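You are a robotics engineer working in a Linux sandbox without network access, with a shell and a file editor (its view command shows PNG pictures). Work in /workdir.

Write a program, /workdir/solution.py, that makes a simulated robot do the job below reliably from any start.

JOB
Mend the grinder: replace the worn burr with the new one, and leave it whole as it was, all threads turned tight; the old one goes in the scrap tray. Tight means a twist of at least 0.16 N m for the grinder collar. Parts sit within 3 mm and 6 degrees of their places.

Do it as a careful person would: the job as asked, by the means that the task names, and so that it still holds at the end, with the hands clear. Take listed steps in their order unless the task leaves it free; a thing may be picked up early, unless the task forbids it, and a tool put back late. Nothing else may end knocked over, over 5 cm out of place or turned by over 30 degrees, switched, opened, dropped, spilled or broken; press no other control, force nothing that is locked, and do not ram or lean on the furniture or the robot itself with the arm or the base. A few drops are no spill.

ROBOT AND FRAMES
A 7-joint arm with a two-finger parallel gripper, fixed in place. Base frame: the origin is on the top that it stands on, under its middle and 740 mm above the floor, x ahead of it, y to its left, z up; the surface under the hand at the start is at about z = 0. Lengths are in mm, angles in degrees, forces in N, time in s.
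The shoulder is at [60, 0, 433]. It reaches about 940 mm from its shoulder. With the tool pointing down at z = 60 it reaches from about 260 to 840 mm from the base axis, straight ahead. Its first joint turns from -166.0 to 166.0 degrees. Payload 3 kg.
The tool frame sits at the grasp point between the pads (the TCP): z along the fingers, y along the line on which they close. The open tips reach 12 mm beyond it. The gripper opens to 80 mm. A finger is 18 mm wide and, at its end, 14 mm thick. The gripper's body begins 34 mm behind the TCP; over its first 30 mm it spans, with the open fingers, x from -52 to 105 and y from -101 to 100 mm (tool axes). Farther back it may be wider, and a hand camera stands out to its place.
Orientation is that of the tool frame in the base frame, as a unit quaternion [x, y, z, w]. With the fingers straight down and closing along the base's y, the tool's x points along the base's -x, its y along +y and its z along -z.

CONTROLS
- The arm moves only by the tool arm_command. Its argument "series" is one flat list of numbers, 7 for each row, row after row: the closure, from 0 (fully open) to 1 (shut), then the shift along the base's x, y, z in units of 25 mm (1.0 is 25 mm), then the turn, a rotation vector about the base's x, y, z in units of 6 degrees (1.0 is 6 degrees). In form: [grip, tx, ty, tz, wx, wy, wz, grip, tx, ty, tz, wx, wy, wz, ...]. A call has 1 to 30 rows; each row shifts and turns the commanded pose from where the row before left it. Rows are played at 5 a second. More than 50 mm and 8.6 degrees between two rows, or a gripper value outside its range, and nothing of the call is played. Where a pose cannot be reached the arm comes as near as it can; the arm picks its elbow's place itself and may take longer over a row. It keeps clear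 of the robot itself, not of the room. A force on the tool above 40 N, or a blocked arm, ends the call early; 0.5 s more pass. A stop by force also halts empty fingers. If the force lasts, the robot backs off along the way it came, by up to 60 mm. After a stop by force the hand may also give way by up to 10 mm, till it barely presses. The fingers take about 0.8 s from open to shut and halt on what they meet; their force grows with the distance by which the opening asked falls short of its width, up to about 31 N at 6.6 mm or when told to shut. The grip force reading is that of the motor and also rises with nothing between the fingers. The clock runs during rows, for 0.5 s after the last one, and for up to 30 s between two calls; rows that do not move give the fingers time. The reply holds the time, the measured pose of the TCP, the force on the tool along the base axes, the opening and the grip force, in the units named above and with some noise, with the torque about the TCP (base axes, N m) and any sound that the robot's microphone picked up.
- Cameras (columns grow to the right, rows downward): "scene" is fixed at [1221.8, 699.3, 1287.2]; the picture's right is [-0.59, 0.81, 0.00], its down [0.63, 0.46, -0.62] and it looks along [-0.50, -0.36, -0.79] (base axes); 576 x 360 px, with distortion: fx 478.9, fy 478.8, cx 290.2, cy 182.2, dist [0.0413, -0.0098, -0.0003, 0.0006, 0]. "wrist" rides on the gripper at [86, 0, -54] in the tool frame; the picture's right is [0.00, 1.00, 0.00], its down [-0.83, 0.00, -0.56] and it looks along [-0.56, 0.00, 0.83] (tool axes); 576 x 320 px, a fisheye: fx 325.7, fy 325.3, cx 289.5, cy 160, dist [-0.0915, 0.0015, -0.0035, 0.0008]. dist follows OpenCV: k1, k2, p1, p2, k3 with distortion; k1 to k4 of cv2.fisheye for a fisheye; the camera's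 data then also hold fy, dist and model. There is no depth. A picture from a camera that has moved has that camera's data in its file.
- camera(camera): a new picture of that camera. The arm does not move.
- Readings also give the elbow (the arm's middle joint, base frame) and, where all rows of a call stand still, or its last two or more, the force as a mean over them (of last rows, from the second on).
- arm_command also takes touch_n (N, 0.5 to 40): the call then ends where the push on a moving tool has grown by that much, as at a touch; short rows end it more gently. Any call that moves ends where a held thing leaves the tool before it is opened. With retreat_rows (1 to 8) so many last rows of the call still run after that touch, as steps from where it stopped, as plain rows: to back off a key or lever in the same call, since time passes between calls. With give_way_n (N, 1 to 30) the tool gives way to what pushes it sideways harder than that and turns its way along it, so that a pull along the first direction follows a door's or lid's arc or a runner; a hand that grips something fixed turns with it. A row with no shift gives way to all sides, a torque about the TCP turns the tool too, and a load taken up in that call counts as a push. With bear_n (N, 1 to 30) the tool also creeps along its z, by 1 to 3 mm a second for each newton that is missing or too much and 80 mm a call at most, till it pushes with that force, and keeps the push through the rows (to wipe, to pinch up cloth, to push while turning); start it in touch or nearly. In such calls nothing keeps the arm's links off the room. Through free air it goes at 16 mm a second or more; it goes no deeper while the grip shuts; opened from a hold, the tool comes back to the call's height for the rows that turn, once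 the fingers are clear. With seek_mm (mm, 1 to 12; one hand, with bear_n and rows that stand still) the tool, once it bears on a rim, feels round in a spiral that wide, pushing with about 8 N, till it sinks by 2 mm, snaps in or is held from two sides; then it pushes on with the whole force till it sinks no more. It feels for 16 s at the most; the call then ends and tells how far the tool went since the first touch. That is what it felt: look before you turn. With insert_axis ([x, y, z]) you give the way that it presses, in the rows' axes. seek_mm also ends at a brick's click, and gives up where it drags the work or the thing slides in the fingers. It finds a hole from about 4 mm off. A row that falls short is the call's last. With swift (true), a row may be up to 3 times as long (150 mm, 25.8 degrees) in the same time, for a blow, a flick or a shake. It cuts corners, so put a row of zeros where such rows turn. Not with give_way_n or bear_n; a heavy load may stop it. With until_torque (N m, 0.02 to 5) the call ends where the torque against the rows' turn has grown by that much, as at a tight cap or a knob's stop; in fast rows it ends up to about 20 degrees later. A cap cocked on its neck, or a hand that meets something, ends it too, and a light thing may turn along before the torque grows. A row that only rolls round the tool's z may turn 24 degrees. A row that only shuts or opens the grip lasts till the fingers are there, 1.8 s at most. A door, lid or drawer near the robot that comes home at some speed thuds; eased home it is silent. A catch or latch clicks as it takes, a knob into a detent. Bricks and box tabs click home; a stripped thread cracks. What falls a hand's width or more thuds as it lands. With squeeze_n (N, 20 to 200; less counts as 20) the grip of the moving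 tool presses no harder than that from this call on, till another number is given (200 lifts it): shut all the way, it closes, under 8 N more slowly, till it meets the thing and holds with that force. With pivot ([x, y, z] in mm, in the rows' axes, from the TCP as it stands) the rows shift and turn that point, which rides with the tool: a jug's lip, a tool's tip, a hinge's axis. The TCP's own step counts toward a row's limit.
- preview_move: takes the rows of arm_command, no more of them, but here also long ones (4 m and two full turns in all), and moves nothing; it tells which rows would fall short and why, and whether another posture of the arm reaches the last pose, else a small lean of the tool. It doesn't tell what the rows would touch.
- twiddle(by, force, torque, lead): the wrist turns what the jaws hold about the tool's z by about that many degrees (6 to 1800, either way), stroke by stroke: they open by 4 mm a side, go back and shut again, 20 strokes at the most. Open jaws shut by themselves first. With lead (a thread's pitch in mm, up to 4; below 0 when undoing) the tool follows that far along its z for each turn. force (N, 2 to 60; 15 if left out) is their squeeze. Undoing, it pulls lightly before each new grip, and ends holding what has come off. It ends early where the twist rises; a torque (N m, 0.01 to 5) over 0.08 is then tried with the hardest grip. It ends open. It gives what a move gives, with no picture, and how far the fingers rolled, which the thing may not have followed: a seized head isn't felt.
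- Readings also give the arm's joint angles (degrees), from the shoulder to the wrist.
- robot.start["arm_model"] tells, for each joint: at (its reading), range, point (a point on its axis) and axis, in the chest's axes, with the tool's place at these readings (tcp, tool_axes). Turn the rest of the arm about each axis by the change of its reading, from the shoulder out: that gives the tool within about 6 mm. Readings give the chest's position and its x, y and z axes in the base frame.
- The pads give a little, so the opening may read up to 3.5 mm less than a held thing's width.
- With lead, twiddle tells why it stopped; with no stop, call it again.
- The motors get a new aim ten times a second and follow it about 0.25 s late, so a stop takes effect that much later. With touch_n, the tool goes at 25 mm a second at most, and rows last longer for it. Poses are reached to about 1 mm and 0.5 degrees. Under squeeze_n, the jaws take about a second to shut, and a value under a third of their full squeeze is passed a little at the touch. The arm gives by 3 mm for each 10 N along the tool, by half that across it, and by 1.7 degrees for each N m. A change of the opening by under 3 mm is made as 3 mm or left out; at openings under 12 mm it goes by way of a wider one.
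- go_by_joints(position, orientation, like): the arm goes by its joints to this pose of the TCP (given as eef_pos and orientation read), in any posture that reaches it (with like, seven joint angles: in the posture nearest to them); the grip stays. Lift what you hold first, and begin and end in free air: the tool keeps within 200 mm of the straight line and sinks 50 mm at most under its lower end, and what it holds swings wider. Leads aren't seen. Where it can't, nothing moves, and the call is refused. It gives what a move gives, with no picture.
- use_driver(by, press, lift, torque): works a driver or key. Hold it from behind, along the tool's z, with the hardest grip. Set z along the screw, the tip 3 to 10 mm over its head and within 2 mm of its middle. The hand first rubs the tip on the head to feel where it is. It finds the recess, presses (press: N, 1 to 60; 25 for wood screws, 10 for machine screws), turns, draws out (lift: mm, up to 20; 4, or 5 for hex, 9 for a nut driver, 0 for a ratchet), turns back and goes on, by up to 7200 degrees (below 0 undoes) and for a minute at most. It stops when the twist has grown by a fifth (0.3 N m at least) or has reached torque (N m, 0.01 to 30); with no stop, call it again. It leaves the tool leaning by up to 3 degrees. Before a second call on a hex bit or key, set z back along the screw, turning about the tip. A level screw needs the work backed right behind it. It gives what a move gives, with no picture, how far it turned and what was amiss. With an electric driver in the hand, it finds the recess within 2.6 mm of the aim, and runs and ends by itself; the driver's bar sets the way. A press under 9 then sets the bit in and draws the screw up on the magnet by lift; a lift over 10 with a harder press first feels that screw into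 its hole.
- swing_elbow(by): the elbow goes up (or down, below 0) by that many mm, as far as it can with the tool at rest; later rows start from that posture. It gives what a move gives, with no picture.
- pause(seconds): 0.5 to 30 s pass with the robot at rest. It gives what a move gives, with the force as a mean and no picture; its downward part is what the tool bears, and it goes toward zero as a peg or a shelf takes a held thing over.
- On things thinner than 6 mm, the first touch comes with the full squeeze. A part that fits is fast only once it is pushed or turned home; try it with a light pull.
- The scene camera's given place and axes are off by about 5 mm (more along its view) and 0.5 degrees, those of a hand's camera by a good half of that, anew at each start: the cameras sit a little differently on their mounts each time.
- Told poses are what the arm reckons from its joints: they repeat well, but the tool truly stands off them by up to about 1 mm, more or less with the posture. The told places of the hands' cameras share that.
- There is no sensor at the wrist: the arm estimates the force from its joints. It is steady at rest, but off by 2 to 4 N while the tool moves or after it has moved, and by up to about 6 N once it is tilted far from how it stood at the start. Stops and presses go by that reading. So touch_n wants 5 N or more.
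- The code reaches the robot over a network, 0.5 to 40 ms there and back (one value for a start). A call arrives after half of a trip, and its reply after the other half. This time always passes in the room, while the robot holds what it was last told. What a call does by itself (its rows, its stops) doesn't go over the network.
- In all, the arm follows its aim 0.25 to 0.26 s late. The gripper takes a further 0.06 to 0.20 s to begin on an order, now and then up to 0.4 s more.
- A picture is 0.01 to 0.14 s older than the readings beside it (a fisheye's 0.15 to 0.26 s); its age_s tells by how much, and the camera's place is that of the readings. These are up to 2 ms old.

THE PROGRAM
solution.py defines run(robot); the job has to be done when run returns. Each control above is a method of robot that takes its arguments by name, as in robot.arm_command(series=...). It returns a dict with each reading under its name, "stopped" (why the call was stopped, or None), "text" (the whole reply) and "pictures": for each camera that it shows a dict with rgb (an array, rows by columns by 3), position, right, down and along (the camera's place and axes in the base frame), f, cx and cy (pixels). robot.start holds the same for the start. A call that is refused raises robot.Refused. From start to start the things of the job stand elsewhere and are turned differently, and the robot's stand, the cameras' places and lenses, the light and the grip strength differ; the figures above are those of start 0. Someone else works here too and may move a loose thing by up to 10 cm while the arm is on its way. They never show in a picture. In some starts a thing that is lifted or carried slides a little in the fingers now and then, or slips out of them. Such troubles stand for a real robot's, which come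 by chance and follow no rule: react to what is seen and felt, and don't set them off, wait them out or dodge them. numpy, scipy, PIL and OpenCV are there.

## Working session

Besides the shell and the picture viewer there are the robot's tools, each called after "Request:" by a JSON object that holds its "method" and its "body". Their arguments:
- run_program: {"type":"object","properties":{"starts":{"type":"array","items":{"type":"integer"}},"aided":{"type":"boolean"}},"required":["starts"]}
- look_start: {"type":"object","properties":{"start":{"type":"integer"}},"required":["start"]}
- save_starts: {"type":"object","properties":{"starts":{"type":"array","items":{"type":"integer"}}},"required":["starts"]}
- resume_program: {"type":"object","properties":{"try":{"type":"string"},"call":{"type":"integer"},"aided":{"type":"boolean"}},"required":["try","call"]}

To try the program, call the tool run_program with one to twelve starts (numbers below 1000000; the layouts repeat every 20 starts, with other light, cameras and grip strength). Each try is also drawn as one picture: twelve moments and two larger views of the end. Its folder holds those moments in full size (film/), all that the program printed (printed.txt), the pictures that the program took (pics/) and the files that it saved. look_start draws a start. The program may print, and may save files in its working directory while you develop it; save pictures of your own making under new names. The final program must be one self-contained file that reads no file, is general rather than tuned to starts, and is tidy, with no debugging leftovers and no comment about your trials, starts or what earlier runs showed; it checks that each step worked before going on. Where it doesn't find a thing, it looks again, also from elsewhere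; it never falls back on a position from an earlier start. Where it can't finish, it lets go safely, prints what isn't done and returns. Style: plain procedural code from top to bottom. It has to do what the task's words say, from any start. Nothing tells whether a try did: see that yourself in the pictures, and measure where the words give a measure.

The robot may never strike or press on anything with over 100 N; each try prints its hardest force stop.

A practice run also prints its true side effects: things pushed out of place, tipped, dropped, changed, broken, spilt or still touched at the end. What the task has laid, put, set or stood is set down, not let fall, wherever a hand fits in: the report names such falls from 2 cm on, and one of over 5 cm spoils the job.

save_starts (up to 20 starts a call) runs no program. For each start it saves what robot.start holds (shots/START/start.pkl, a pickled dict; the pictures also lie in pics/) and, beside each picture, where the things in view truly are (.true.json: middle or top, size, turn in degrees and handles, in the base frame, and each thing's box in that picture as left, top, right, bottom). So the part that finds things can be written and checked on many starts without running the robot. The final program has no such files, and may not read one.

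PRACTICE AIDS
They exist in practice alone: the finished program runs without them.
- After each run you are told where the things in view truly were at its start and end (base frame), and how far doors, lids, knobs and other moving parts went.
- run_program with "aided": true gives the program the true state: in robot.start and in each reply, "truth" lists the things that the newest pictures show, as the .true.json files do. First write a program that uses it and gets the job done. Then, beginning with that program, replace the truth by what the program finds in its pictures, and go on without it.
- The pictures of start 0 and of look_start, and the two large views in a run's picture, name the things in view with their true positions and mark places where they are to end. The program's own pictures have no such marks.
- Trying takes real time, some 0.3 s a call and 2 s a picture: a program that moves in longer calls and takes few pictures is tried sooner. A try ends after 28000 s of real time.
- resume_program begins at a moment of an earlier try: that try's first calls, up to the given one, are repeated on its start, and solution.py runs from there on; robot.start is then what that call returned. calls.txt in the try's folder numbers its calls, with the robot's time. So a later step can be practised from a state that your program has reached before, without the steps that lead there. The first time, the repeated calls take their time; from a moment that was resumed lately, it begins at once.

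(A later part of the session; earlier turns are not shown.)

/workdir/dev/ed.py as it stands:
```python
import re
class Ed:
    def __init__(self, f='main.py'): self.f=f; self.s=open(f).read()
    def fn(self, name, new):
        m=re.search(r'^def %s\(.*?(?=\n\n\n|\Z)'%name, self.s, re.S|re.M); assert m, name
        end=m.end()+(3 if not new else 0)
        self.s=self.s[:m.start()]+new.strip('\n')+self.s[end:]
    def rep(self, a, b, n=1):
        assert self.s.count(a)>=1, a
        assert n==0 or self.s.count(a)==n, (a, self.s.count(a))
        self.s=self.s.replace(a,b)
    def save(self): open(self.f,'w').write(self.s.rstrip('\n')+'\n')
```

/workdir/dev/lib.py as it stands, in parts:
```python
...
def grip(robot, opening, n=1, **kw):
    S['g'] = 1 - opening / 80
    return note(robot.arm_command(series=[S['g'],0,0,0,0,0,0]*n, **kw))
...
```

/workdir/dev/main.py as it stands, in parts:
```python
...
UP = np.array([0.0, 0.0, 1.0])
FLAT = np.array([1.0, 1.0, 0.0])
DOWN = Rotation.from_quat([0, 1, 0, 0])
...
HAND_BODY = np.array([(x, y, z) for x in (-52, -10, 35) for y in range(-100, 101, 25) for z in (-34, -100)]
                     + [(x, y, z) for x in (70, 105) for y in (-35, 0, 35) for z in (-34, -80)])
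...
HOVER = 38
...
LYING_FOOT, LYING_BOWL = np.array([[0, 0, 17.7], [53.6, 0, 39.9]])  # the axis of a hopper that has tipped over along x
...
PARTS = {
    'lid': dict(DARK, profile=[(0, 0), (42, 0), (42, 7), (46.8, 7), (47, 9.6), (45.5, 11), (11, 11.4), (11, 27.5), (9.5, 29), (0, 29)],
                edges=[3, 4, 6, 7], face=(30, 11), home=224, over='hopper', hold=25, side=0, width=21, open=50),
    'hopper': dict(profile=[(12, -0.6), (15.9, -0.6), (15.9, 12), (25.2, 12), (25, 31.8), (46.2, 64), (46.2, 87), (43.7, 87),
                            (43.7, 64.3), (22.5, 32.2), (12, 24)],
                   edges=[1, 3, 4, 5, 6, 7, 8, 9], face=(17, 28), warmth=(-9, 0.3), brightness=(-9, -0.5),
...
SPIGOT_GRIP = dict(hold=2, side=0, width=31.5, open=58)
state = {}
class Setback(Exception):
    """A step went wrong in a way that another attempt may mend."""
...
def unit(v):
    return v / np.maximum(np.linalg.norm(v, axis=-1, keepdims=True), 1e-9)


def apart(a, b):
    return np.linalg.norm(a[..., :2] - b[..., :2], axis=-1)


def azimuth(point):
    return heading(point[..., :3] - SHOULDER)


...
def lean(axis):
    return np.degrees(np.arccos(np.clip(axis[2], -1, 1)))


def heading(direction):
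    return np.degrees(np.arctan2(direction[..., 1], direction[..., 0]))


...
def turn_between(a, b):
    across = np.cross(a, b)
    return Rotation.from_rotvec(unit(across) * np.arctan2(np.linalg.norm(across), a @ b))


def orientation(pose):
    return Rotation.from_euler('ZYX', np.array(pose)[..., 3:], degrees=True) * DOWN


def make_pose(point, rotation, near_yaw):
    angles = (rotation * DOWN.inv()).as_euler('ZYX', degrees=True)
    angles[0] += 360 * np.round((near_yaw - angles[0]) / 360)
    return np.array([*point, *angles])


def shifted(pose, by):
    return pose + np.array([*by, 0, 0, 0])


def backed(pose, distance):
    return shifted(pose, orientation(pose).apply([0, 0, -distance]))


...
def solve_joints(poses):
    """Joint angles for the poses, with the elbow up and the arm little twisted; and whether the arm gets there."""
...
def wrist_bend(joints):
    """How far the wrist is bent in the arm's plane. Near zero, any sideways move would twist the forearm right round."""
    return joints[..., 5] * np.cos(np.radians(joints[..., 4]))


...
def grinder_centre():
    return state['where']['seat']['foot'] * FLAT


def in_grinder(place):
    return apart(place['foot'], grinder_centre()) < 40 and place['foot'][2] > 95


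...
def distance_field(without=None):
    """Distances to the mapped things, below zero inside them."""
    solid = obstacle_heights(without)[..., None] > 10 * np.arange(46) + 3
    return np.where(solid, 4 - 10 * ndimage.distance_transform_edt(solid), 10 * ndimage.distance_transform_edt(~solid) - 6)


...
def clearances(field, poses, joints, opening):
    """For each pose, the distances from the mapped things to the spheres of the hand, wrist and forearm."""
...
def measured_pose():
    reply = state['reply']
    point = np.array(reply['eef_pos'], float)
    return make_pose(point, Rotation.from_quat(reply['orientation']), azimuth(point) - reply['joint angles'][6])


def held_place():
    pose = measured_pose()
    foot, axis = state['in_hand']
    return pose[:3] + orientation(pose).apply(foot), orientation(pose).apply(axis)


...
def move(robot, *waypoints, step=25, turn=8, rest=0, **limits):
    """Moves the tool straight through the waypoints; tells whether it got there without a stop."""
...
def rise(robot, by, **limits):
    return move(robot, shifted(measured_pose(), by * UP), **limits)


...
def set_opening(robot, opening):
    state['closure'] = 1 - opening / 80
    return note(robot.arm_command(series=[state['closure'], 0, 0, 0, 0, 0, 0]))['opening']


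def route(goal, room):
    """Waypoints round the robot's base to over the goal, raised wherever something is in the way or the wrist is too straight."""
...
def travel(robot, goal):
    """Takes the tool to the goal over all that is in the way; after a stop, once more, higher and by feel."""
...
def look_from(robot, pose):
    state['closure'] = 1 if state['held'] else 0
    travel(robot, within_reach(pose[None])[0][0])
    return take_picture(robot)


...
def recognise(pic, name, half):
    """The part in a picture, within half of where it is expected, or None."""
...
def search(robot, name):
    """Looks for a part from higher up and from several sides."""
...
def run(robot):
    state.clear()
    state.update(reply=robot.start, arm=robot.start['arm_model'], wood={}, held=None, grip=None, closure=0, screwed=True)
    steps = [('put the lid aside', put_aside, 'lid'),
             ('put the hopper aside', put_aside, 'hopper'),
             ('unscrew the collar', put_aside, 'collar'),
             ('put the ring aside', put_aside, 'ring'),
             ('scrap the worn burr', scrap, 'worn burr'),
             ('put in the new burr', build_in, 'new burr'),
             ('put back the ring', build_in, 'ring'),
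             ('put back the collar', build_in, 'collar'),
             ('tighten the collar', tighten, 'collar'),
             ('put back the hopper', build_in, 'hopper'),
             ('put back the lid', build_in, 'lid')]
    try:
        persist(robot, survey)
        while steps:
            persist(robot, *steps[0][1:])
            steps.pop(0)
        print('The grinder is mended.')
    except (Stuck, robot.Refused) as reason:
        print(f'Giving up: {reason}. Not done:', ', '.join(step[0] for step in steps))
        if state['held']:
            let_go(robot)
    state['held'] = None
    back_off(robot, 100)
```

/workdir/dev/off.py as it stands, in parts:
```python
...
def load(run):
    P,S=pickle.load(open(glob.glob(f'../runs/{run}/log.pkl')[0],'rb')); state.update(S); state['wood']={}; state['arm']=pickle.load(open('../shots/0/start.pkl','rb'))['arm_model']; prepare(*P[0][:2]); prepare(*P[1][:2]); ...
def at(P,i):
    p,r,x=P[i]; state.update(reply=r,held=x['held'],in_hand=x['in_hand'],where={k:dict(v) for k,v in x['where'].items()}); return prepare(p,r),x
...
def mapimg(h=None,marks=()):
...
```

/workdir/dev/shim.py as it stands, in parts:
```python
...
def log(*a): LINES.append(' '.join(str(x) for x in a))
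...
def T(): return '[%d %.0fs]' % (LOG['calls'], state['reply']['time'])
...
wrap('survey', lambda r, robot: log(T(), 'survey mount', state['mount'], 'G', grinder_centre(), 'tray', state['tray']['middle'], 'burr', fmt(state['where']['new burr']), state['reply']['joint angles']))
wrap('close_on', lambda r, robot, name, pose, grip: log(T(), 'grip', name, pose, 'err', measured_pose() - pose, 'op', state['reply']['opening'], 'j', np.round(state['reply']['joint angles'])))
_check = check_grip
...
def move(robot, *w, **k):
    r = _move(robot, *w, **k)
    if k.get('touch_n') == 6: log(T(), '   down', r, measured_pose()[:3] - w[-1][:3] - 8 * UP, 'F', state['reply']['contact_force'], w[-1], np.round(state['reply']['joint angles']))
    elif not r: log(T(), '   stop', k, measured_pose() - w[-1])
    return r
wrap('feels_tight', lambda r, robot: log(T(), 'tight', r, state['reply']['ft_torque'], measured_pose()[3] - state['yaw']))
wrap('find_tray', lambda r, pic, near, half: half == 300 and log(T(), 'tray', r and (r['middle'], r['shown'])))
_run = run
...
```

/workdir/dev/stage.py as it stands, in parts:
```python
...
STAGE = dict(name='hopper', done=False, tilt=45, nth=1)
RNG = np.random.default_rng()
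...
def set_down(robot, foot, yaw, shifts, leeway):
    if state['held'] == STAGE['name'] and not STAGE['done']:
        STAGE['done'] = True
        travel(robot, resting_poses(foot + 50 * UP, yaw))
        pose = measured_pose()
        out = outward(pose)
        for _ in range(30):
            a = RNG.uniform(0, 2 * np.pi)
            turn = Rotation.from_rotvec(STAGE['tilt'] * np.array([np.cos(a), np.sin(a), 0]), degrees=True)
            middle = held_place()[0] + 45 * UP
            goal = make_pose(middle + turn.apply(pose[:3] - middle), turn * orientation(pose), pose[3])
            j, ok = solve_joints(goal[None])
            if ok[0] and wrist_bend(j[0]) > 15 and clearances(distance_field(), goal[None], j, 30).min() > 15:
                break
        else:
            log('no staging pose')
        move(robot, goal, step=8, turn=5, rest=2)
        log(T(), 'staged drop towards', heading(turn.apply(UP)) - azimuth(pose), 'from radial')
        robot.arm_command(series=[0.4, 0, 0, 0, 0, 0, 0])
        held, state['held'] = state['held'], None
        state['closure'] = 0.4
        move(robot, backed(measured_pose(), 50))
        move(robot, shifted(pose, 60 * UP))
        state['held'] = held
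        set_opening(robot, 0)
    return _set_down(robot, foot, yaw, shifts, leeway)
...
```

```bash
cd /workdir/dev && cat > e32.py <<'E'
from ed import Ed
e=Ed()
e.rep("LYING_TILT = 67.5\n","STAND_UP_PATH = np.array([(88, 90), (75, 90), (50, 99), (15, 103), (-25, 99)])  # x and z of the TCP as it tips that hopper back\n")
e.rep("SPIGOT_GRIP = dict(hold=2, side=0, width=31.5, open=58)\n","")
e.fn('lying_axis','')
e.fn('choose_pose','''
def pose_costs(name, poses):
    """What speaks against each pose for handling a part: want of reach or room, a twisted arm, or an earlier failure."""
    joints, reached = solve_joints(poses)
    lowest = (poses[:, None, 2] + orientation(poses).as_matrix()[:, 2] @ HAND_BODY.T).min(1)
    costs = np.where(reached & solve_joints(poses + HOVER * np.eye(6)[2])[1] & (lowest > 5), 0, np.inf)
    room = clearances(distance_field(name), poses, joints, PARTS[name]['open'])
    for wanted, weight in ((15, 1.5), (50, 0.2)):
        costs += weight * np.linalg.norm(np.maximum(wanted - room, 0), 4, axis=1)
    costs += np.abs(joints[:, 4]) * np.where(joints[:, 5] > 20, 0.1, 1.5)
    for failed in state['failed']:
        turn = np.degrees((orientation(poses) * orientation(failed).inv()).magnitude())
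        costs += 30 * np.exp(-(apart(poses, failed) / 70) ** 2 - (turn / 30) ** 2)
    return costs


def choose_pose(name, poses, costs):
    """The number of the best pose for handling a part, given further costs of each."""
    costs = costs + pose_costs(name, poses)
    if np.isinf(costs).all():
        raise Setback(f'the place of the {name} is out of reach')
    state['chosen'] = poses[np.argmin(costs)]
    return np.argmin(costs)
''')
e.fn('is_lying','')
e.fn('grasp_choices','')
e.fn('choose_grasp','''
def choose_grasp(name):
    """The best pose for taking a part. On the bench the hand may turn, and lean where it cannot stand straight."""
    part, place = PARTS[name], state['where'][name]
    choices = [(yaw, pitch) for yaw in (place['yaw'], *azimuth(place['foot']) + np.arange(-105, 196, 15))
               for pitch in (0, 12, -12, 24, -24, 36, -36)]
    poses, costs = [], []
    for yaw, pitch in [(state['yaw'], 0)] if in_grinder(place) else choices:
        turn = turn_between(UP, place['axis']) * orientation([0, 0, 0, yaw, pitch, 0])
        point = place['foot'] + place['axis'] * (part['hold'] + 0.11 * abs(pitch)) + turn.apply([0, part['side'], 0])
        poses.append(make_pose(point, turn, yaw))
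        costs.append(0.03 * abs(yaw - place['yaw']) + (pitch and 14 + 0.5 * abs(pitch)))
    return poses[choose_pose(name, np.array(poses), np.array(costs))]


def stand_up(robot):
    """Tips the lying hopper back onto its foot by pushing the top of its rim with the shut fingers."""
    place = state['where']['hopper']
    foot, ahead, least = place['foot'] * FLAT, unit(place['axis'] * FLAT), azimuth(place['foot']) - 105
    turns = np.arange(0, 360, 30)
    yaws = least + (heading(ahead) + turns - least) % 360
    paths = np.array([[[*foot + x * ahead + z * UP, yaw, 0, 0] for x, z in STAND_UP_PATH] for yaw in yaws])
    costs = pose_costs('hopper', paths[:, -1]) + 20 * np.abs(np.sin(np.radians(turns)))
    path = paths[choose_pose('hopper', paths[:, 0], costs)]
    state['closure'] = 1
    travel(robot, shifted(path[0], HOVER * UP))
    move(robot, *path, step=4, touch_n=7)
    place.update(foot=foot - 10 * ahead, axis=UP, yaw=path[0, 3])
    rise(robot, HOVER, step=8)
''')
e.fn('locate','''
def locate(robot, name):
    """Finds a part from close above and returns its place. A hopper that has tipped over is stood up first."""
    place = state['where'][name]
    for _ in range(5):
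        expected = place['foot']
        pic = look_from(robot, backed(choose_grasp(name), 72))
        place.update(recognise(pic, name, 130) or search(robot, name))
        if name == 'hopper' and lean(place['axis']) > 50:
            stand_up(robot)
        elif np.linalg.norm(place['foot'] - expected) < 12:
            return place
    raise Setback(f'the {name} was not seen clearly')
''')
e.fn('close_on','''
def close_on(robot, name, pose):
    """Goes down round the part and grips it."""
    part = PARTS[name]
    state['closure'] = 1 - part['open'] / 80
    travel(robot, backed(pose, 32))
    if not move(robot, backed(pose, 32), pose, step=4, touch_n=7) and np.linalg.norm(measured_pose()[:3] - pose[:3]) > 3:
        raise Setback(f'the fingers met something beside the {name}')
    if not max(part['width'] - 4, 0.5) < set_opening(robot, 0) < part['width'] + 4:
        set_opening(robot, part['open'])
        raise Setback(f'the fingers did not close on the {name}')
''')
e.rep("""    pose, grip = choose_grasp(name)
    close_on(robot, name, pose, grip)
""","""    pose = choose_grasp(name)
    close_on(robot, name, pose)
""")
e.rep("-grip['side'], 0","-PARTS[name]['side'], 0")
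e.rep("""    set_opening(robot, grip['open'])
    raise Setback(f'the {name} did not come free')""","""    set_opening(robot, PARTS[name]['open'])
    raise Setback(f'the {name} did not come free')""")
e.rep("max(state['grip']['width'] - 8, 0.5)","max(PARTS[state['held']]['width'] - 8, 0.5)")
e.fn('resting_poses','''
def resting_poses(feet, yaws):
    """The poses of the tool that stand the held part on the feet."""
    foot, axis = state['in_hand']
    poses = make_pose(np.zeros(3), turn_between(DOWN.apply(axis), UP) * DOWN, 0) + np.array(yaws)[..., None] * np.eye(6)[3]
    poses[..., :3] = feet - orientation(poses).apply(foot)
    return poses
''')
e.rep("axis=held_place()[1] if state['grip'] is SPIGOT_GRIP else UP","axis=UP")
e.rep("""                set_opening(robot, state['grip']['open'])
                back_off""","""                set_opening(robot, PARTS[name]['open'])
                back_off""")
e.fn('choose_spot','''
def choose_spot(feet, costs):
    """Of the given feet, the best for setting down the held part, and the hand's yaw there."""
    turns = np.arange(-90, 181, 30)
    yaws = (azimuth(feet)[:, None] + turns).ravel()
    feet, costs = np.repeat(feet, len(turns), 0), np.repeat(costs, len(turns))
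    best = choose_pose(state['held'], resting_poses(feet, yaws), costs + 0.03 * np.abs(yaws - state['yaw']))
    return feet[best], yaws[best]
''')
e.rep("grid[fit] + LYING_FOOT * UP * (state['grip'] is SPIGOT_GRIP)","grid[fit]")
e.rep("shifted(choose_grasp(name)[0], -2 * UP), PARTS[name])","shifted(choose_grasp(name), -2 * UP))")
e.rep("move(robot, choose_grasp(name)[0], rest=2)","move(robot, choose_grasp(name), rest=2)")
e.rep("""        state['held'] = None
        upright =""","""        name, state['held'] = state['held'], None
        upright =""")
e.rep("""        if state['reply']['stopped']:
            set_opening(robot, state['grip']['open'])""","""        if name and state['reply']['stopped']:
            set_opening(robot, PARTS[name]['open'])""")
e.rep("held=None, grip=None, closure=0","held=None, closure=0")
e.save()
E
python3 e32.py && grep -n "state\['grip'\]\|SPIGOT\|is_lying\|lying_axis" main.py; sed -i "s/lambda r, robot, name, pose, grip: log/lambda r, robot, name, pose: log/; s/wrap('find_tray'/wrap('stand_up', lambda r, robot: log(T(), 'stood up', state['chosen'], np.round(state['reply']['joint angles'])))\nwrap('find_tray'/" shim.py; sed -i "s/ - w\[-1\]\[:3\] - 8 \* UP, 'F'/ - w[0][:3] + 18 * UP, 'F'/" shim.py
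python3 - <<'E'
s=open('/workdir/dev/stage.py').read()
a=s.index("        travel(robot, resting_poses(foot + 50"); b=s.index("        state['held'] = held")
s=s[:a]+'''        goal = resting_poses(foot + 50 * UP, yaw)
        way = route(goal, 25)
        d = apart(way, grinder_centre())
        k = np.argmax(d > RNG.uniform(130, 260)) or len(way) - 1
        pose = way[k].copy(); pose[2] = max(pose[2], 81 + RNG.uniform(60, 120))
        travel(robot, pose)
        for _ in range(60):
            a = RNG.uniform(0, 2 * np.pi)
            turn = Rotation.from_rotvec(STAGE['tilt'] * np.array([np.cos(a), np.sin(a), 0]), degrees=True)
            middle = held_place()[0] + 45 * UP
            goal = make_pose(middle + turn.apply(pose[:3] - middle), turn * orientation(pose), pose[3])
            j, ok = solve_joints(goal[None])
            if ok[0] and wrist_bend(j[0]) > 22 and abs(j[0, 4]) < 35 and j[0, 3] > 45 and clearances(distance_field(), goal[None], j, 30).min() > 15:
                break
        else:
            log('no staging pose'); goal = pose
        move(robot, goal, step=8, turn=5, rest=2)
        log(T(), 'staged drop towards', heading(turn.apply(UP)) - azimuth(pose), 'from radial, at', held_place()[0])
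        robot.arm_command(series=[0.4, 0, 0, 0, 0, 0, 0])
        held, state['held'] = state['held'], None
        state['closure'] = 0.4
        move(robot, shifted(pose, 40 * UP))
'''+s[b:]
s=s.replace("tilt=45","tilt=40").replace("grip=None, ","")
open('/workdir/dev/stage.py','w').write(s)
E
cat main.py shim.py stage.py > ../solution.py && python3 -c "import ast;ast.parse(open('../solution.py').read())"
```

```text
(no output)
```

Request:
{"method": "run_program", "body": {"starts": [0,1,2,3,4,6,9,10,11,12,15,17], "aided": true}}

```text
start 0: the program ran to its end; ended at 248 s after 149 calls; force stops 0; side effects: none; picture: runs/028_start0/film.png
truly, at the start (base frame, mm): new burr middle [598.0, 260.0, 12.0], turned 89.0 degrees; bean hopper middle [470.0, 160.0, 187.0], turned -180.0 degrees; hopper lid middle [470.0, 160.0, 239.0], turned -180.0 degrees; grinder collar middle [470.0, 160.0, 133.0], turned -180.0 degrees; scrap tray top [240.0, 220.0, 4.0], turned -180.0 degrees; grinder body middle [470.0, 188.0, 64.0], turned -180.0 degrees; scrap tray middle [240.0, 220.0, 14.0], turned -180.0 degrees
truly, at the end (base frame, mm): new burr middle [598.0, 260.0, 12.0], turned 89.0 degrees; bean hopper middle [469.0, 160.0, 187.0], turned -148.0 degrees; hopper lid middle [470.0, 161.0, 239.0], turned 110.0 degrees; grinder collar middle [470.0, 160.0, 133.0], turned -180.0 degrees; scrap tray top [240.0, 220.0, 4.0], turned -180.0 degrees; grinder body middle [470.0, 188.0, 64.0], turned -180.0 degrees
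[70 103s] the hopper slipped out of the fingers; trying again
[123 199s] the lid slipped out of the fingers; trying again
[148 245s] staged done
[149 248s] real 215 s, cpu 23

start 1: the program ran to its end; ended at 322 s after 158 calls; force stops 1, the hardest at 42 N; side effects: none; picture: runs/028_start1/film.png
truly, at the start (base frame, mm): new burr middle [269.0, 221.0, 12.0], turned -95.0 degrees; bean hopper middle [276.0, 403.0, 187.0], turned 45.0 degrees; hopper lid middle [276.0, 403.0, 239.0], turned 45.0 degrees; grinder collar middle [276.0, 403.0, 133.0], turned 45.0 degrees; scrap tray top [481.0, 523.0, 4.0], turned 45.0 degrees
truly, at the end (base frame, mm): new burr middle [269.0, 221.0, 12.0], turned -95.0 degrees; pressure ring middle [276.0, 403.0, 132.0], turned 45.0 degrees; bean hopper middle [161.0, 685.0, 35.0], turned 132.0 degrees; hopper lid middle [386.0, 652.0, 15.0], turned 32.0 degrees; grinder collar middle [276.0, 403.0, 133.0], turned 45.0 degrees; scrap tray top [481.0, 523.0, 4.0], turned 45.0 degrees; leaflet middle [-32.0, 419.0, 133.0], turned 44.0 degrees; grinder body middle [295.0, 384.0, 64.0], turned 45.0 degrees
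[72 111s] the hopper slipped out of the fingers; trying again
[119 222s] the hopper was not seen clearly; trying again
[128 252s] the hand did not get through; trying again
[133 262s] the hand did not get through; trying again
[139 279s] the hand did not get through; trying again
[145 296s] the hand did not get through; trying again
[151 312s] the hand did not get through; trying again
[156 318s] the hand did not get through; trying again
[157 320s] Giving up the hand did not get through
[158 322s] real 236 s, cpu 35

start 2: the program ran to its end; ended at 226 s after 138 calls; force stops 0; side effects: none; picture: runs/028_start2/film.png
truly, at the start (base frame, mm): new burr middle [181.0, -229.0, 12.0], turned -10.0 degrees; bean hopper middle [403.0, -276.0, 187.0], turned -45.0 degrees; hopper lid middle [403.0, -276.0, 239.0], turned -45.0 degrees; grinder collar middle [403.0, -276.0, 133.0], turned -45.0 degrees; scrap tray top [523.0, -481.0, 4.0], turned -45.0 degrees
truly, at the end (base frame, mm): new burr middle [181.0, -229.0, 12.0], turned -10.0 degrees; bean hopper middle [403.0, -276.0, 187.0], turned -8.0 degrees; hopper lid middle [404.0, -276.0, 239.0], turned -45.0 degrees; grinder collar middle [403.0, -276.0, 133.0], turned -45.0 degrees; scrap tray top [520.0, -487.0, 4.0], turned -44.0 degrees; grinder body middle [384.0, -295.0, 64.0], turned -45.0 degrees
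[72 108s] the hopper slipped out of the fingers; trying again
[137 223s] staged done
[138 226s] real 198 s, cpu 17

start 3: the program ran to its end; ended at 421 s after 225 calls; force stops 7, the hardest at 98 N; side effects: none; picture: runs/028_start3/film.png
truly, at the start (base frame, mm): new burr middle [321.0, 740.0, 12.0], turned 119.0 degrees; bean hopper middle [219.0, 445.0, 187.0], turned -135.0 degrees; hopper lid middle [219.0, 445.0, 239.0], turned -135.0 degrees; grinder collar middle [219.0, 445.0, 133.0], turned -135.0 degrees; scrap tray top [14.0, 325.0, 4.0], turned -135.0 degrees; grinder body middle [200.0, 465.0, 64.0], turned -135.0 degrees
truly, at the end (base frame, mm): new burr middle [321.0, 740.0, 12.0], turned 119.0 degrees; bean hopper middle [219.0, 446.0, 187.0], turned -179.0 degrees; hopper lid middle [220.0, 446.0, 239.0], turned -29.0 degrees; grinder collar middle [219.0, 445.0, 133.0], turned -135.0 degrees; scrap tray top [14.0, 325.0, 4.0], turned -135.0 degrees; grinder body middle [200.0, 465.0, 64.0], turned -135.0 degrees; leaflet middle [435.0, 465.0, 133.0], turned -124.0 degrees
[76 118s] the hopper slipped out of the fingers; trying again
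[88 146s] the hand did not get through; trying again
[93 157s] the hand did not get through; trying again
[98 168s] the hand did not get through; trying again
[103 178s] the hand did not get through; trying again
[108 189s] the hand did not get through; trying again
[150 293s] the hand did not get through; trying again
[195 370s] the fingers met something beside the lid; trying again
[224 418s] staged done
[225 421s] real 319 s, cpu 40

start 4: the program ran to its end; ended at 530 s after 275 calls; force stops 0; side effects: none; picture: runs/028_start4/film.png
truly, at the start (base frame, mm): new burr middle [206.0, 287.0, 12.0], turned -25.0 degrees; bean hopper middle [276.0, 403.0, 187.0], turned 45.0 degrees; hopper lid middle [276.0, 403.0, 239.0], turned 45.0 degrees; grinder collar middle [276.0, 403.0, 133.0], turned 45.0 degrees; scrap tray top [481.0, 523.0, 4.0], turned 45.0 degrees
truly, at the end (base frame, mm): new burr middle [206.0, 287.0, 12.0], turned -25.0 degrees; bean hopper middle [276.0, 403.0, 187.0], turned -136.0 degrees; hopper lid middle [276.0, 403.0, 239.0], turned 42.0 degrees; grinder collar middle [276.0, 403.0, 133.0], turned 45.0 degrees; scrap tray top [481.0, 523.0, 4.0], turned 45.0 degrees; grinder body middle [295.0, 384.0, 64.0], turned 45.0 degrees; leaflet middle [-19.0, 459.0, 133.0], turned 58.0 degrees
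[71 104s] the hopper slipped out of the fingers; trying again
[117 223s] the hopper was not seen clearly; trying again
[158 310s] the hopper was not seen clearly; trying again
[274 526s] staged done
[275 530s] real 376 s, cpu 55

start 6: the program ran to its end; ended at 329 s after 192 calls; force stops 0; side effects: none; picture: runs/028_start6/film.png
truly, at the start (base frame, mm): new burr middle [288.0, 215.0, 12.0], turned -83.0 degrees; bean hopper middle [311.0, 368.0, 187.0], turned 45.0 degrees; hopper lid middle [311.0, 368.0, 239.0], turned 45.0 degrees; grinder collar middle [311.0, 368.0, 133.0], turned 45.0 degrees; scrap tray top [516.0, 488.0, 4.0], turned 45.0 degrees; leaflet middle [-50.0, 418.0, 133.0], turned 39.0 degrees
truly, at the end (base frame, mm): new burr middle [288.0, 215.0, 12.0], turned -83.0 degrees; bean hopper middle [311.0, 367.0, 187.0], turned -10.0 degrees; hopper lid middle [311.0, 368.0, 239.0], turned -31.0 degrees; grinder collar middle [311.0, 368.0, 133.0], turned 45.0 degrees; scrap tray top [516.0, 488.0, 4.0], turned 45.0 degrees; grinder body middle [331.0, 348.0, 64.0], turned 45.0 degrees
[73 108s] the hopper slipped out of the fingers; trying again
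[165 280s] the lid slipped out of the fingers; trying again
[191 326s] staged done
[192 329s] real 269 s, cpu 27

start 9: the program ran to its end; ended at 239 s after 147 calls; force stops 0; side effects: none; picture: runs/028_start9/film.png
truly, at the start (base frame, mm): new burr middle [724.0, -279.0, 12.0], turned 70.0 degrees; bean hopper middle [445.0, -219.0, 187.0], turned 135.0 degrees; hopper lid middle [445.0, -219.0, 239.0], turned 135.0 degrees; grinder collar middle [445.0, -219.0, 133.0], turned 135.0 degrees; scrap tray top [325.0, -14.0, 4.0], turned 135.0 degrees; grinder body middle [465.0, -200.0, 64.0], turned 135.0 degrees; leaflet middle [413.0, -596.0, 133.0], turned 141.0 degrees
truly, at the end (base frame, mm): new burr middle [724.0, -279.0, 12.0], turned 70.0 degrees; bean hopper middle [445.0, -220.0, 187.0], turned -178.0 degrees; hopper lid middle [445.0, -219.0, 239.0], turned 135.0 degrees; grinder collar middle [445.0, -219.0, 133.0], turned 135.0 degrees; scrap tray top [325.0, -14.0, 4.0], turned 135.0 degrees; grinder body middle [465.0, -200.0, 64.0], turned 135.0 degrees
[80 116s] the hopper slipped out of the fingers; trying again
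[146 236s] staged done
[147 239s] real 218 s, cpu 27

start 10: the program ran to its end; ended at 538 s after 272 calls; force stops 0; side effects: none; picture: runs/028_start10/film.png
truly, at the start (base frame, mm): new burr middle [279.0, -32.0, 12.0], turned -158.0 degrees; bean hopper middle [430.0, 90.0, 187.0], turned 0.0 degrees; hopper lid middle [430.0, 90.0, 239.0], turned 0.0 degrees; grinder collar middle [430.0, 90.0, 133.0], turned 0.0 degrees; scrap tray top [660.0, 30.0, 4.0], turned 0.0 degrees; grinder body middle [430.0, 63.0, 64.0], turned 0.0 degrees
truly, at the end (base frame, mm): new burr middle [279.0, -32.0, 12.0], turned -158.0 degrees; bean hopper middle [430.0, 90.0, 187.0], turned -147.0 degrees; hopper lid middle [430.0, 89.0, 239.0], turned 108.0 degrees; grinder collar middle [430.0, 90.0, 133.0], turned 0.0 degrees; scrap tray top [660.0, 30.0, 4.0], turned 0.0 degrees; grinder body middle [430.0, 63.0, 64.0], turned 0.0 degrees
[71 107s] the hopper slipped out of the fingers; trying again
[122 236s] the hopper was not seen clearly; trying again
[162 321s] the hopper was not seen clearly; trying again
[238 473s] the lid slipped out of the fingers; trying again
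[271 535s] staged done
[272 538s] real 376 s, cpu 47

start 11: the program ran to its end; ended at 227 s after 137 calls; force stops 0; side effects: none; picture: runs/028_start11/film.png
truly, at the start (base frame, mm): new burr middle [589.0, 270.0, 12.0], turned 38.0 degrees; bean hopper middle [420.0, 210.0, 187.0], turned -180.0 degrees; hopper lid middle [420.0, 210.0, 239.0], turned -180.0 degrees; grinder collar middle [420.0, 210.0, 133.0], turned -180.0 degrees; scrap tray top [190.0, 270.0, 4.0], turned -180.0 degrees; grinder body middle [420.0, 238.0, 64.0], turned -180.0 degrees
truly, at the end (base frame, mm): new burr middle [589.0, 270.0, 12.0], turned 38.0 degrees; bean hopper middle [420.0, 210.0, 187.0], turned -66.0 degrees; hopper lid middle [420.0, 211.0, 239.0], turned 180.0 degrees; grinder collar middle [420.0, 210.0, 133.0], turned -180.0 degrees; scrap tray top [190.0, 270.0, 4.0], turned -180.0 degrees; grinder body middle [420.0, 238.0, 64.0], turned -180.0 degrees
[72 106s] the hopper slipped out of the fingers; trying again
[136 224s] staged done
[137 227s] real 196 s, cpu 18

start 12: the program ran to its end; ended at 283 s after 167 calls; force stops 0; side effects: none; picture: runs/028_start12/film.png
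truly, at the start (base frame, mm): new burr middle [349.0, 44.0, 12.0], turned -84.0 degrees; bean hopper middle [480.0, 90.0, 187.0], turned 0.0 degrees; hopper lid middle [480.0, 90.0, 239.0], turned 0.0 degrees; grinder collar middle [480.0, 90.0, 133.0], turned 0.0 degrees; scrap tray top [710.0, 30.0, 4.0], turned 0.0 degrees; leaflet middle [279.0, 392.0, 133.0], turned 4.0 degrees
truly, at the end (base frame, mm): new burr middle [349.0, 44.0, 12.0], turned -84.0 degrees; bean hopper middle [480.0, 90.0, 187.0], turned -91.0 degrees; hopper lid middle [481.0, 89.0, 239.0], turned 0.0 degrees; grinder collar middle [480.0, 90.0, 133.0], turned 0.0 degrees; scrap tray top [710.0, 30.0, 4.0], turned 0.0 degrees; grinder body middle [480.0, 62.0, 64.0], turned 0.0 degrees
[71 106s] the hopper slipped out of the fingers; trying again
[166 280s] staged done
[167 284s] real 243 s, cpu 25

start 15: the program ran to its end; ended at 214 s after 130 calls; force stops 0; side effects: none; picture: runs/028_start15/film.png
truly, at the start (base frame, mm): new burr middle [160.0, -173.0, 12.0], turned 43.0 degrees; bean hopper middle [403.0, -276.0, 187.0], turned -45.0 degrees; hopper lid middle [403.0, -276.0, 239.0], turned -45.0 degrees; grinder collar middle [403.0, -276.0, 133.0], turned -45.0 degrees; scrap tray top [523.0, -481.0, 4.0], turned -45.0 degrees; leaflet middle [343.0, 120.0, 133.0], turned -55.0 degrees; grinder body middle [384.0, -295.0, 64.0], turned -45.0 degrees
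truly, at the end (base frame, mm): new burr middle [160.0, -173.0, 12.0], turned 43.0 degrees; bean hopper middle [403.0, -276.0, 187.0], turned 164.0 degrees; hopper lid middle [403.0, -276.0, 239.0], turned -45.0 degrees; grinder collar middle [403.0, -276.0, 133.0], turned -45.0 degrees; scrap tray top [520.0, -485.0, 4.0], turned -45.0 degrees; grinder body middle [384.0, -295.0, 64.0], turned -45.0 degrees
[70 106s] the hopper slipped out of the fingers; trying again
[129 211s] staged done
[130 214s] real 190 s, cpu 16

start 17: the program ran to its end; ended at 213 s after 133 calls; force stops 0; side effects: none; picture: runs/028_start17/film.png
truly, at the start (base frame, mm): new burr middle [232.0, 706.0, 12.0], turned 39.0 degrees; bean hopper middle [219.0, 445.0, 187.0], turned -135.0 degrees; hopper lid middle [219.0, 445.0, 239.0], turned -135.0 degrees; grinder collar middle [219.0, 445.0, 133.0], turned -135.0 degrees; scrap tray top [14.0, 325.0, 4.0], turned -135.0 degrees
truly, at the end (base frame, mm): new burr middle [232.0, 706.0, 12.0], turned 39.0 degrees; bean hopper middle [219.0, 445.0, 187.0], turned -77.0 degrees; hopper lid middle [219.0, 446.0, 239.0], turned -135.0 degrees; grinder collar middle [219.0, 445.0, 133.0], turned -135.0 degrees; scrap tray top [14.0, 325.0, 4.0], turned -135.0 degrees; grinder body middle [200.0, 465.0, 64.0], turned -135.0 degrees
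[73 105s] the hopper slipped out of the fingers; trying again
[132 209s] staged done
[133 213s] real 190 s, cpu 16
```

```bash
cd /workdir/runs && for s in 1 3; do echo "== $s"; sed -n '/staged drop/,$p' 028_start$s/log.txt | grep -v "straighten" | cut -c1-200 | head -32; done; for s in 0 2 4 6 9 10 11 12 15 17; do echo "== $s: $(grep -c 'stood up' 028_start$s/log.txt) pushes; $(sed -n '/staged drop/,$p' 028_start$s/log.txt | grep 'see hopper' | head -1 | sed 's/.*TRUE//')"; done
```

```text
== 1
[69 106s] staged drop towards -80.75599295135835 from radial, at [236.4 669.3  94.1]
    [70 106s] arm_command [313.1, 632.3, 131.7] op 48.3 F [1.6, 1.4, 2.0] ['heard: thud']
[72 111s] !!! the hopper slipped out of the fingers; trying again
[80 131s] pic 15 see hopper None TRUE [161.0, 685.0] z[-33.0, 103.0] tilt 68
[86 146s] pic 16 see hopper [197.4 677.2  16.7] lean [-51.3  13.3] m 0.74 TRUE [161.0, 685.0] z[-33.0, 103.0] tilt 68
    [90 156s] arm_command [112.4, 699.3, 107.9] op 0.0 F [0.2, 2.1, 0.7] ['the forearm leant on something, up to 39 N', 'stopped in row 7: the arm was blocked; the commanded pose is now the measured o
[90 158s]    stop {'step': 4, 'touch_n': 7} [-109.2   28.4    8.9    0.1    0.3   -0.1]
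[91 159s] stood up [112.2 699.2  90.  225.5   0.    0. ] [  86.   49.   -0.   89.    0.   42. -140.]
[94 165s] pic 17 see hopper [196.2 675.2  17. ] lean [-51.   13.7] m 0.74 TRUE [161.0, 685.0] z[-33.0, 103.0] tilt 68
    [97 172s] arm_command [110.4, 704.3, 109.2] op 0.0 F [-0.5, 1.2, 0.8] ['the forearm leant on something, up to 46 N', 'stopped in row 9: the arm was blocked (forearm on something outside); the comm
[97 175s]    stop {'step': 4, 'touch_n': 7} [-110.    35.6   10.2    0.2    0.6   -0.8]
    [98 175s] arm_command [110.1, 703.5, 146.1] op 0.0 F [-0.9, 2.3, 0.0] ['the forearm leant on something, up to 5 N']
[98 176s] stood up [111.3 698.1  90.  225.    0.    0. ] [  85.   49.    1.   88.   -1.   42. -139.]
[101 181s] pic 18 see hopper [196.4 675.2  16.9] lean [-51.1  13.7] m 0.70 TRUE [161.0, 685.0] z[-33.0, 103.0] tilt 68
    [104 188s] arm_command [111.9, 703.5, 109.5] op 0.0 F [-0.6, 0.6, 0.4] ['the forearm leant on something, up to 44 N', 'stopped in row 9: the arm was blocked (forearm on something outside); the com
[104 190s]    stop {'step': 4, 'touch_n': 7} [-108.6   34.8   10.5    0.2    0.8   -0.9]
    [105 190s] arm_command [110.5, 703.5, 147.0] op 0.0 F [0.3, 1.2, -0.3] ['the forearm leant on something, up to 5 N']
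[105 191s] stood up [111.4 698.   90.  225.    0.    0. ] [  85.   49.    1.   88.   -1.   42. -139.]
[108 196s] pic 19 see hopper [197.3 675.4  17.6] lean [-51.3  13.8] m 0.75 TRUE [161.0, 685.0] z[-33.0, 103.0] tilt 68
    [111 203s] arm_command [110.9, 703.9, 109.6] op 0.0 F [0.6, 1.0, 0.9] ['the forearm leant on something, up to 45 N', 'stopped in row 9: the arm was blocked (forearm on something outside); the comm
[111 205s]    stop {'step': 4, 'touch_n': 7} [-110.5   35.    10.6   -0.1    0.9   -0.9]
    [112 205s] arm_command [110.3, 703.5, 146.6] op 0.0 F [0.5, 0.4, 1.6] ['the forearm leant on something, up to 4 N']
[112 207s] stood up [112.3 698.2  90.  225.    0.    0. ] [  85.   49.    1.   88.   -0.   41. -139.]
[115 211s] pic 20 see hopper [197.4 675.4  17.4] lean [-51.2  13.8] m 0.73 TRUE [161.0, 685.0] z[-33.0, 103.0] tilt 68
    [118 218s] arm_command [112.0, 703.6, 109.9] op 0.0 F [0.9, 2.2, 1.5] ['the forearm leant on something, up to 54 N', 'stopped in row 9: the arm was blocked (forearm on something outside); the comm
[118 220s]    stop {'step': 4, 'touch_n': 7} [-109.5   34.7   10.9   -0.1    1.    -0.8]
[119 222s] stood up [112.4 698.3  90.  224.9   0.    0. ] [  85.   49.    1.   89.   -1.   41. -138.]
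[119 222s] !!! the hopper was not seen clearly; trying again
[123 227s] pic 21 see hopper [197.3 675.4  17.7] lean [-51.2  13.8] m 0.75 TRUE [161.0, 685.0] z[-33.0, 103.0] tilt 68
    [125 238s] arm_command [133.2, 695.4, 161.2] op 9.9 F [-0.5, 1.2, 2.1] ['stopped in row 27: the force on the tool passed its limit at 42 N (the readings are from after the stop); the commanded pos
[125 244s]    stop {'step': 25} [20.8 -2.9 33.2 33.8 -3.5  0.1]
[127 250s]    stop {'touch_n': 12} [ 5.4 -2.1 23.9 10.1 -1.1 -0.4]
== 3
[73 113s] staged drop towards 68.52380747120337 from radial, at [385.4 200.1 257.1]
    [74 113s] arm_command [328.8, 258.8, 301.0] op 48.2 F [-0.6, 1.9, -1.0] ['heard: thud']
[76 118s] !!! the hopper slipped out of the fingers; trying again
[81 126s] pic 15 see hopper None TRUE [444.0, 169.0] z[-38.0, 107.0] tilt 68
[84 132s] pic 16 see hopper [417.7 150.5  20.4] lean [27.1 47.1] m 0.72 TRUE [444.0, 169.0] z[-38.0, 107.0] tilt 68
    [85 132s] arm_command [431.5, 212.1, 231.9] op 0.0 F [0.7, 2.1, -1.6] ['stopped in row 7: the force on the tool passed its limit at 78 N (the readings are from after the stop); the commanded pose 
[85 139s]    stop {'step': 25} [-30.2 -14.6 103.9  32.4   0.   -0.2]
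[87 144s]    stop {'touch_n': 12} [-19.5  -9.2 102.   21.2  -0.4  -0.2]
[88 146s] !!! the hand did not get through; trying again
    [90 147s] arm_command [453.4, 232.2, 242.5] op 79.9 F [-0.6, 1.0, 1.4] ['stopped in row 7: the force on the tool passed its limit at 98 N (the readings are from after the stop); the commanded pose
[90 150s]    stop {'step': 25} [-14.3 -24.  119.   -7.2 -15.8 -25.1]
[92 155s]    stop {'touch_n': 12} [ -0.3 -12.6 121.7  -5.6 -11.5 -18.1]
[93 157s] !!! the hand did not get through; trying again
    [95 158s] arm_command [477.9, 270.1, 241.4] op 79.9 F [-2.0, 2.2, 0.8] ['stopped in row 9: the force on the tool passed its limit at 56 N (the readings are from after the stop); the commanded pose
[95 161s]    stop {'step': 25} [ 41.2 -12.9 141.2  18.8 -14.6  15.6]
[97 166s]    stop {'touch_n': 12} [ 39.    1.7 141.6  14.3 -11.   11.6]
[98 168s] !!! the hand did not get through; trying again
    [100 169s] arm_command [491.9, 300.4, 287.7] op 79.9 F [-1.7, 1.0, -1.8] ['stopped in row 10: the force on the tool passed its limit at 52 N (the readings are from after the stop); the commanded p
[100 172s]    stop {'step': 25} [ 34.3  37.2 167.2 -98.8  24.1 -48.1]
[102 176s]    stop {'touch_n': 12} [ 37.4  43.6 177.1 -79.7  19.2 -39.3]
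[103 178s] !!! the hand did not get through; trying again
    [105 180s] arm_command [508.4, 288.9, 251.2] op 79.9 F [1.1, 0.8, -0.8] ['stopped in row 10: the force on the tool passed its limit at 40 N (the readings are from after the stop); the commanded po
[105 182s]    stop {'step': 25} [ 12.7  47.6 130.9   1.3   3.7 -20.5]
[107 187s]    stop {'touch_n': 12} [ 33.5  51.  131.7   1.3   2.2 -16. ]
[108 189s] !!! the hand did not get through; trying again
    [110 191s] arm_command [537.9, 281.4, 214.5] op 79.9 F [-0.8, 1.6, -2.1] ['stopped in row 19: the force on the tool passed its limit at 42 N (the readings are from after the stop); the commanded p
[110 195s]    stop {'step': 25} [ 39.2  41.3  95.5 -45.9  15.1   5.6]
[116 208s] pic 17 see hopper None TRUE [444.0, 169.0] z[-38.0, 107.0] tilt 68
[120 220s] pic 18 see hopper [412.6 193.8  17.1] lean [ 42.6 -31.5] m 0.78 TRUE [444.0, 169.0] z[-38.0, 107.0] tilt 68
    [123 229s] arm_command [482.3, 141.6, 90.6] op 0.0 F [0.0, 0.8, -0.6] ['the forearm leant on something, up to 34 N', 'stopped in row 12: the arm was blocked (forearm on something outside); the com
[123 232s]    stop {'step': 4, 'touch_n': 7} [ 89.8 -67.   -8.4   0.1   0.2  -0.2]
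[124 233s] stood up [483.3 141.4  90.   53.5   0.    0. ] [ 18.  22.   0. 146.  -2.  12. -34.]
== 0: 1 pushes;  [482.0, -96.0] z[-40.0, 110.0] tilt 68
== 2: 1 pushes;  [642.0, -299.0] z[-42.0, 112.0] tilt 68
== 4: 13 pushes;  [185.0, 686.0] z[-41.0, 110.0] tilt 68
== 6: 1 pushes;  [218.0, 581.0] z[-34.0, 103.0] tilt 68
== 9: 1 pushes;  [237.0, -348.0] z[-34.0, 103.0] tilt 68
== 10: 11 pushes;  [426.0, 213.0] z[-35.0, 104.0] tilt 68
== 11: 1 pushes;  [435.0, 20.0] z[-36.0, 106.0] tilt 68
== 12: 2 pushes;  [568.0, 399.0] z[-37.0, 106.0] tilt 68
== 15: 1 pushes;  [729.0, -325.0] z[-41.0, 111.0] tilt 68
== 17: 1 pushes;  [297.0, 343.0] z[-29.0, 99.0] tilt 68
```

```bash
cd /workdir/runs && for s in 4 10 12; do echo "== $s"; sed -n '/staged drop/,$p' 028_start$s/log.txt | grep -v "straighten" | cut -c1-190 | sed -n 3,13p; done; cd ../dev; cat > t36.py <<'E'
from off import *
ims=[]
for r,i in (('028_start1',17),('028_start3',16),('028_start4',17),('028_start10',17)):
    P=load(r); pic,x=at(P,i); w=x['where']['hopper']; t=x['truth']['bean hopper']
    ims.append(cv2.resize(mapimg(marks=[(np.array(t['centre']),46,(0,0,0)),(grinder_centre(),60,(0,0,0))]),(400,400)))
    ims.append(cv2.resize(pic['rgb'][:,:,::-1],(720,400)))
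cv2.imwrite('/workdir/pics/m1.png',cv2.resize(np.vstack([np.hstack(ims[i:i+2]) for i in range(0,8,2)]),None,fx=.85,fy=.85,interpolation=cv2.INTER_AREA))
E
python3 t36.py
```

```text
== 4
[71 104s] !!! the hopper slipped out of the fingers; trying again
[76 111s] pic 15 see hopper [205.8 651.5  17.8] lean [-30.3  43.6] m 0.82 TRUE [185.0, 686.0] z[-41.0, 110.0] tilt 68
    [80 122s] arm_command [155.0, 730.0, 111.3] op 0.0 F [0.6, -1.8, -0.8] ['the forearm leant on something, up to 45 N', 'stopped in row 10: the arm was blocked (forearm on something outsid
[80 124s]    stop {'step': 4, 'touch_n': 7} [-65.1  99.   12.3  -0.3  -1.1  -0.7]
    [81 124s] arm_command [155.3, 729.6, 149.0] op 0.0 F [0.0, -1.1, -1.4] ['the forearm leant on something, up to 16 N']
[81 125s] stood up [155.6 723.8  90.  124.8   0.    0. ] [ 82.  54.   1.  78.  -1.  46. -41.]
[85 134s] pic 16 see hopper [205.1 652.6  18.3] lean [-30.7  43.4] m 0.74 TRUE [185.0, 686.0] z[-41.0, 110.0] tilt 68
    [89 146s] arm_command [153.8, 731.3, 111.4] op 0.0 F [0.3, -0.9, -0.5] ['the forearm leant on something, up to 46 N', 'stopped in row 10: the arm was blocked (forearm on something outsid
[89 148s]    stop {'step': 4, 'touch_n': 7} [-65.7  99.1  12.4  -0.4  -1.1  -0.7]
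    [90 148s] arm_command [154.3, 730.9, 149.0] op 0.0 F [0.3, -2.1, -0.5] ['the forearm leant on something, up to 4 N']
[90 150s] stood up [154.3 724.5  90.  125.2   0.    0. ] [ 83.  54.   0.  78.   0.  46. -42.]
== 10
[71 107s] !!! the hopper slipped out of the fingers; trying again
[76 114s] pic 15 see hopper [431.4 250.   17.6] lean [ -8.2 -52.4] m 0.87 TRUE [426.0, 213.0] z[-35.0, 104.0] tilt 68
[82 131s]    stop {'step': 4, 'touch_n': 7} [ -17.7 -111.9    7.6    0.    -0.2    0. ]
[83 133s] stood up [417.8 163.1  90.   81.1   0.    0. ] [ 23.  15.   1. 156.  -1.   9. -56.]
[88 144s] pic 16 see hopper [432.4 251.9  17.9] lean [ -7.7 -52.4] m 0.76 TRUE [426.0, 213.0] z[-35.0, 104.0] tilt 68
[92 158s]    stop {'step': 4, 'touch_n': 7} [ -16.  -112.2    7.5    0.     0.     0. ]
[93 159s] stood up [419.6 164.8  90.   81.7   0.    0. ] [ 22.  15.   2. 155.  -3.  10. -55.]
[98 170s] pic 17 see hopper [432.8 251.3  17.5] lean [ -8.3 -52.4] m 0.77 TRUE [426.0, 213.0] z[-35.0, 104.0] tilt 68
[102 184s]    stop {'step': 4, 'touch_n': 7} [ -18.1 -111.6    6.9    0.2    0.3   -0.2]
[103 186s] stood up [419.1 164.4  90.   81.    0.    0. ] [ 24.  15.   0. 156.  -2.   9. -55.]
[107 195s] pic 18 see hopper [432.6 251.3  17.5] lean [ -8.2 -52.4] m 0.76 TRUE [426.0, 213.0] z[-35.0, 104.0] tilt 68
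== 12
[71 106s] !!! the hopper slipped out of the fingers; trying again
[78 119s] pic 15 see hopper None TRUE [568.0, 399.0] z[-37.0, 106.0] tilt 68
[83 132s] pic 16 see hopper [596.2 372.   17.3] lean [-37.4  37.7] m 0.77 TRUE [568.0, 399.0] z[-37.0, 106.0] tilt 68
[88 145s]    stop {'step': 4, 'touch_n': 7} [-76.   81.2  36.9   0.5   3.6   1.8]
[89 147s] stood up [534.3 434.5  90.  -45.3   0.    0. ] [ 41.  37.   1. 106.   3.  36.  84.]
[92 151s] pic 17 see hopper [607.4 378.8  17.3] lean [-23.5  47.4] m 0.76 TRUE [589.0, 414.0] z[-38.0, 108.0] tilt 68
[97 166s] stood up [568.3 457.7  90.  -63.6   0.    0. ] [ 38.  44.  -6. 100.   7.  37.  92.]
[100 170s] pic 18 see hopper [611.4 368.3   0. ] lean [0. 0.] m 0.85 TRUE [611.0, 369.0] z[0.0, 88.0] tilt 0
[105 180s] pic 19 see collar [480.5  90.  109. ] lean [0. 0.] m 0.88 TRUE [480.0, 90.0] z[109.0, 156.0] tilt 0
[110 190s] pic 20 see hopper [611.9 368.1   0. ] lean [0. 0.] m 0.84 TRUE [611.0, 369.0] z[0.0, 88.0] tilt 0
[114 196s] grip hopper [649.2 393.   82.3 -56.3  12.    0. ] err [-0.1 -0.1  0.4 -0.3  0.3 -0.2] op 2.8 j [25. 59.  8. 82.  8. 41. 80.]
```

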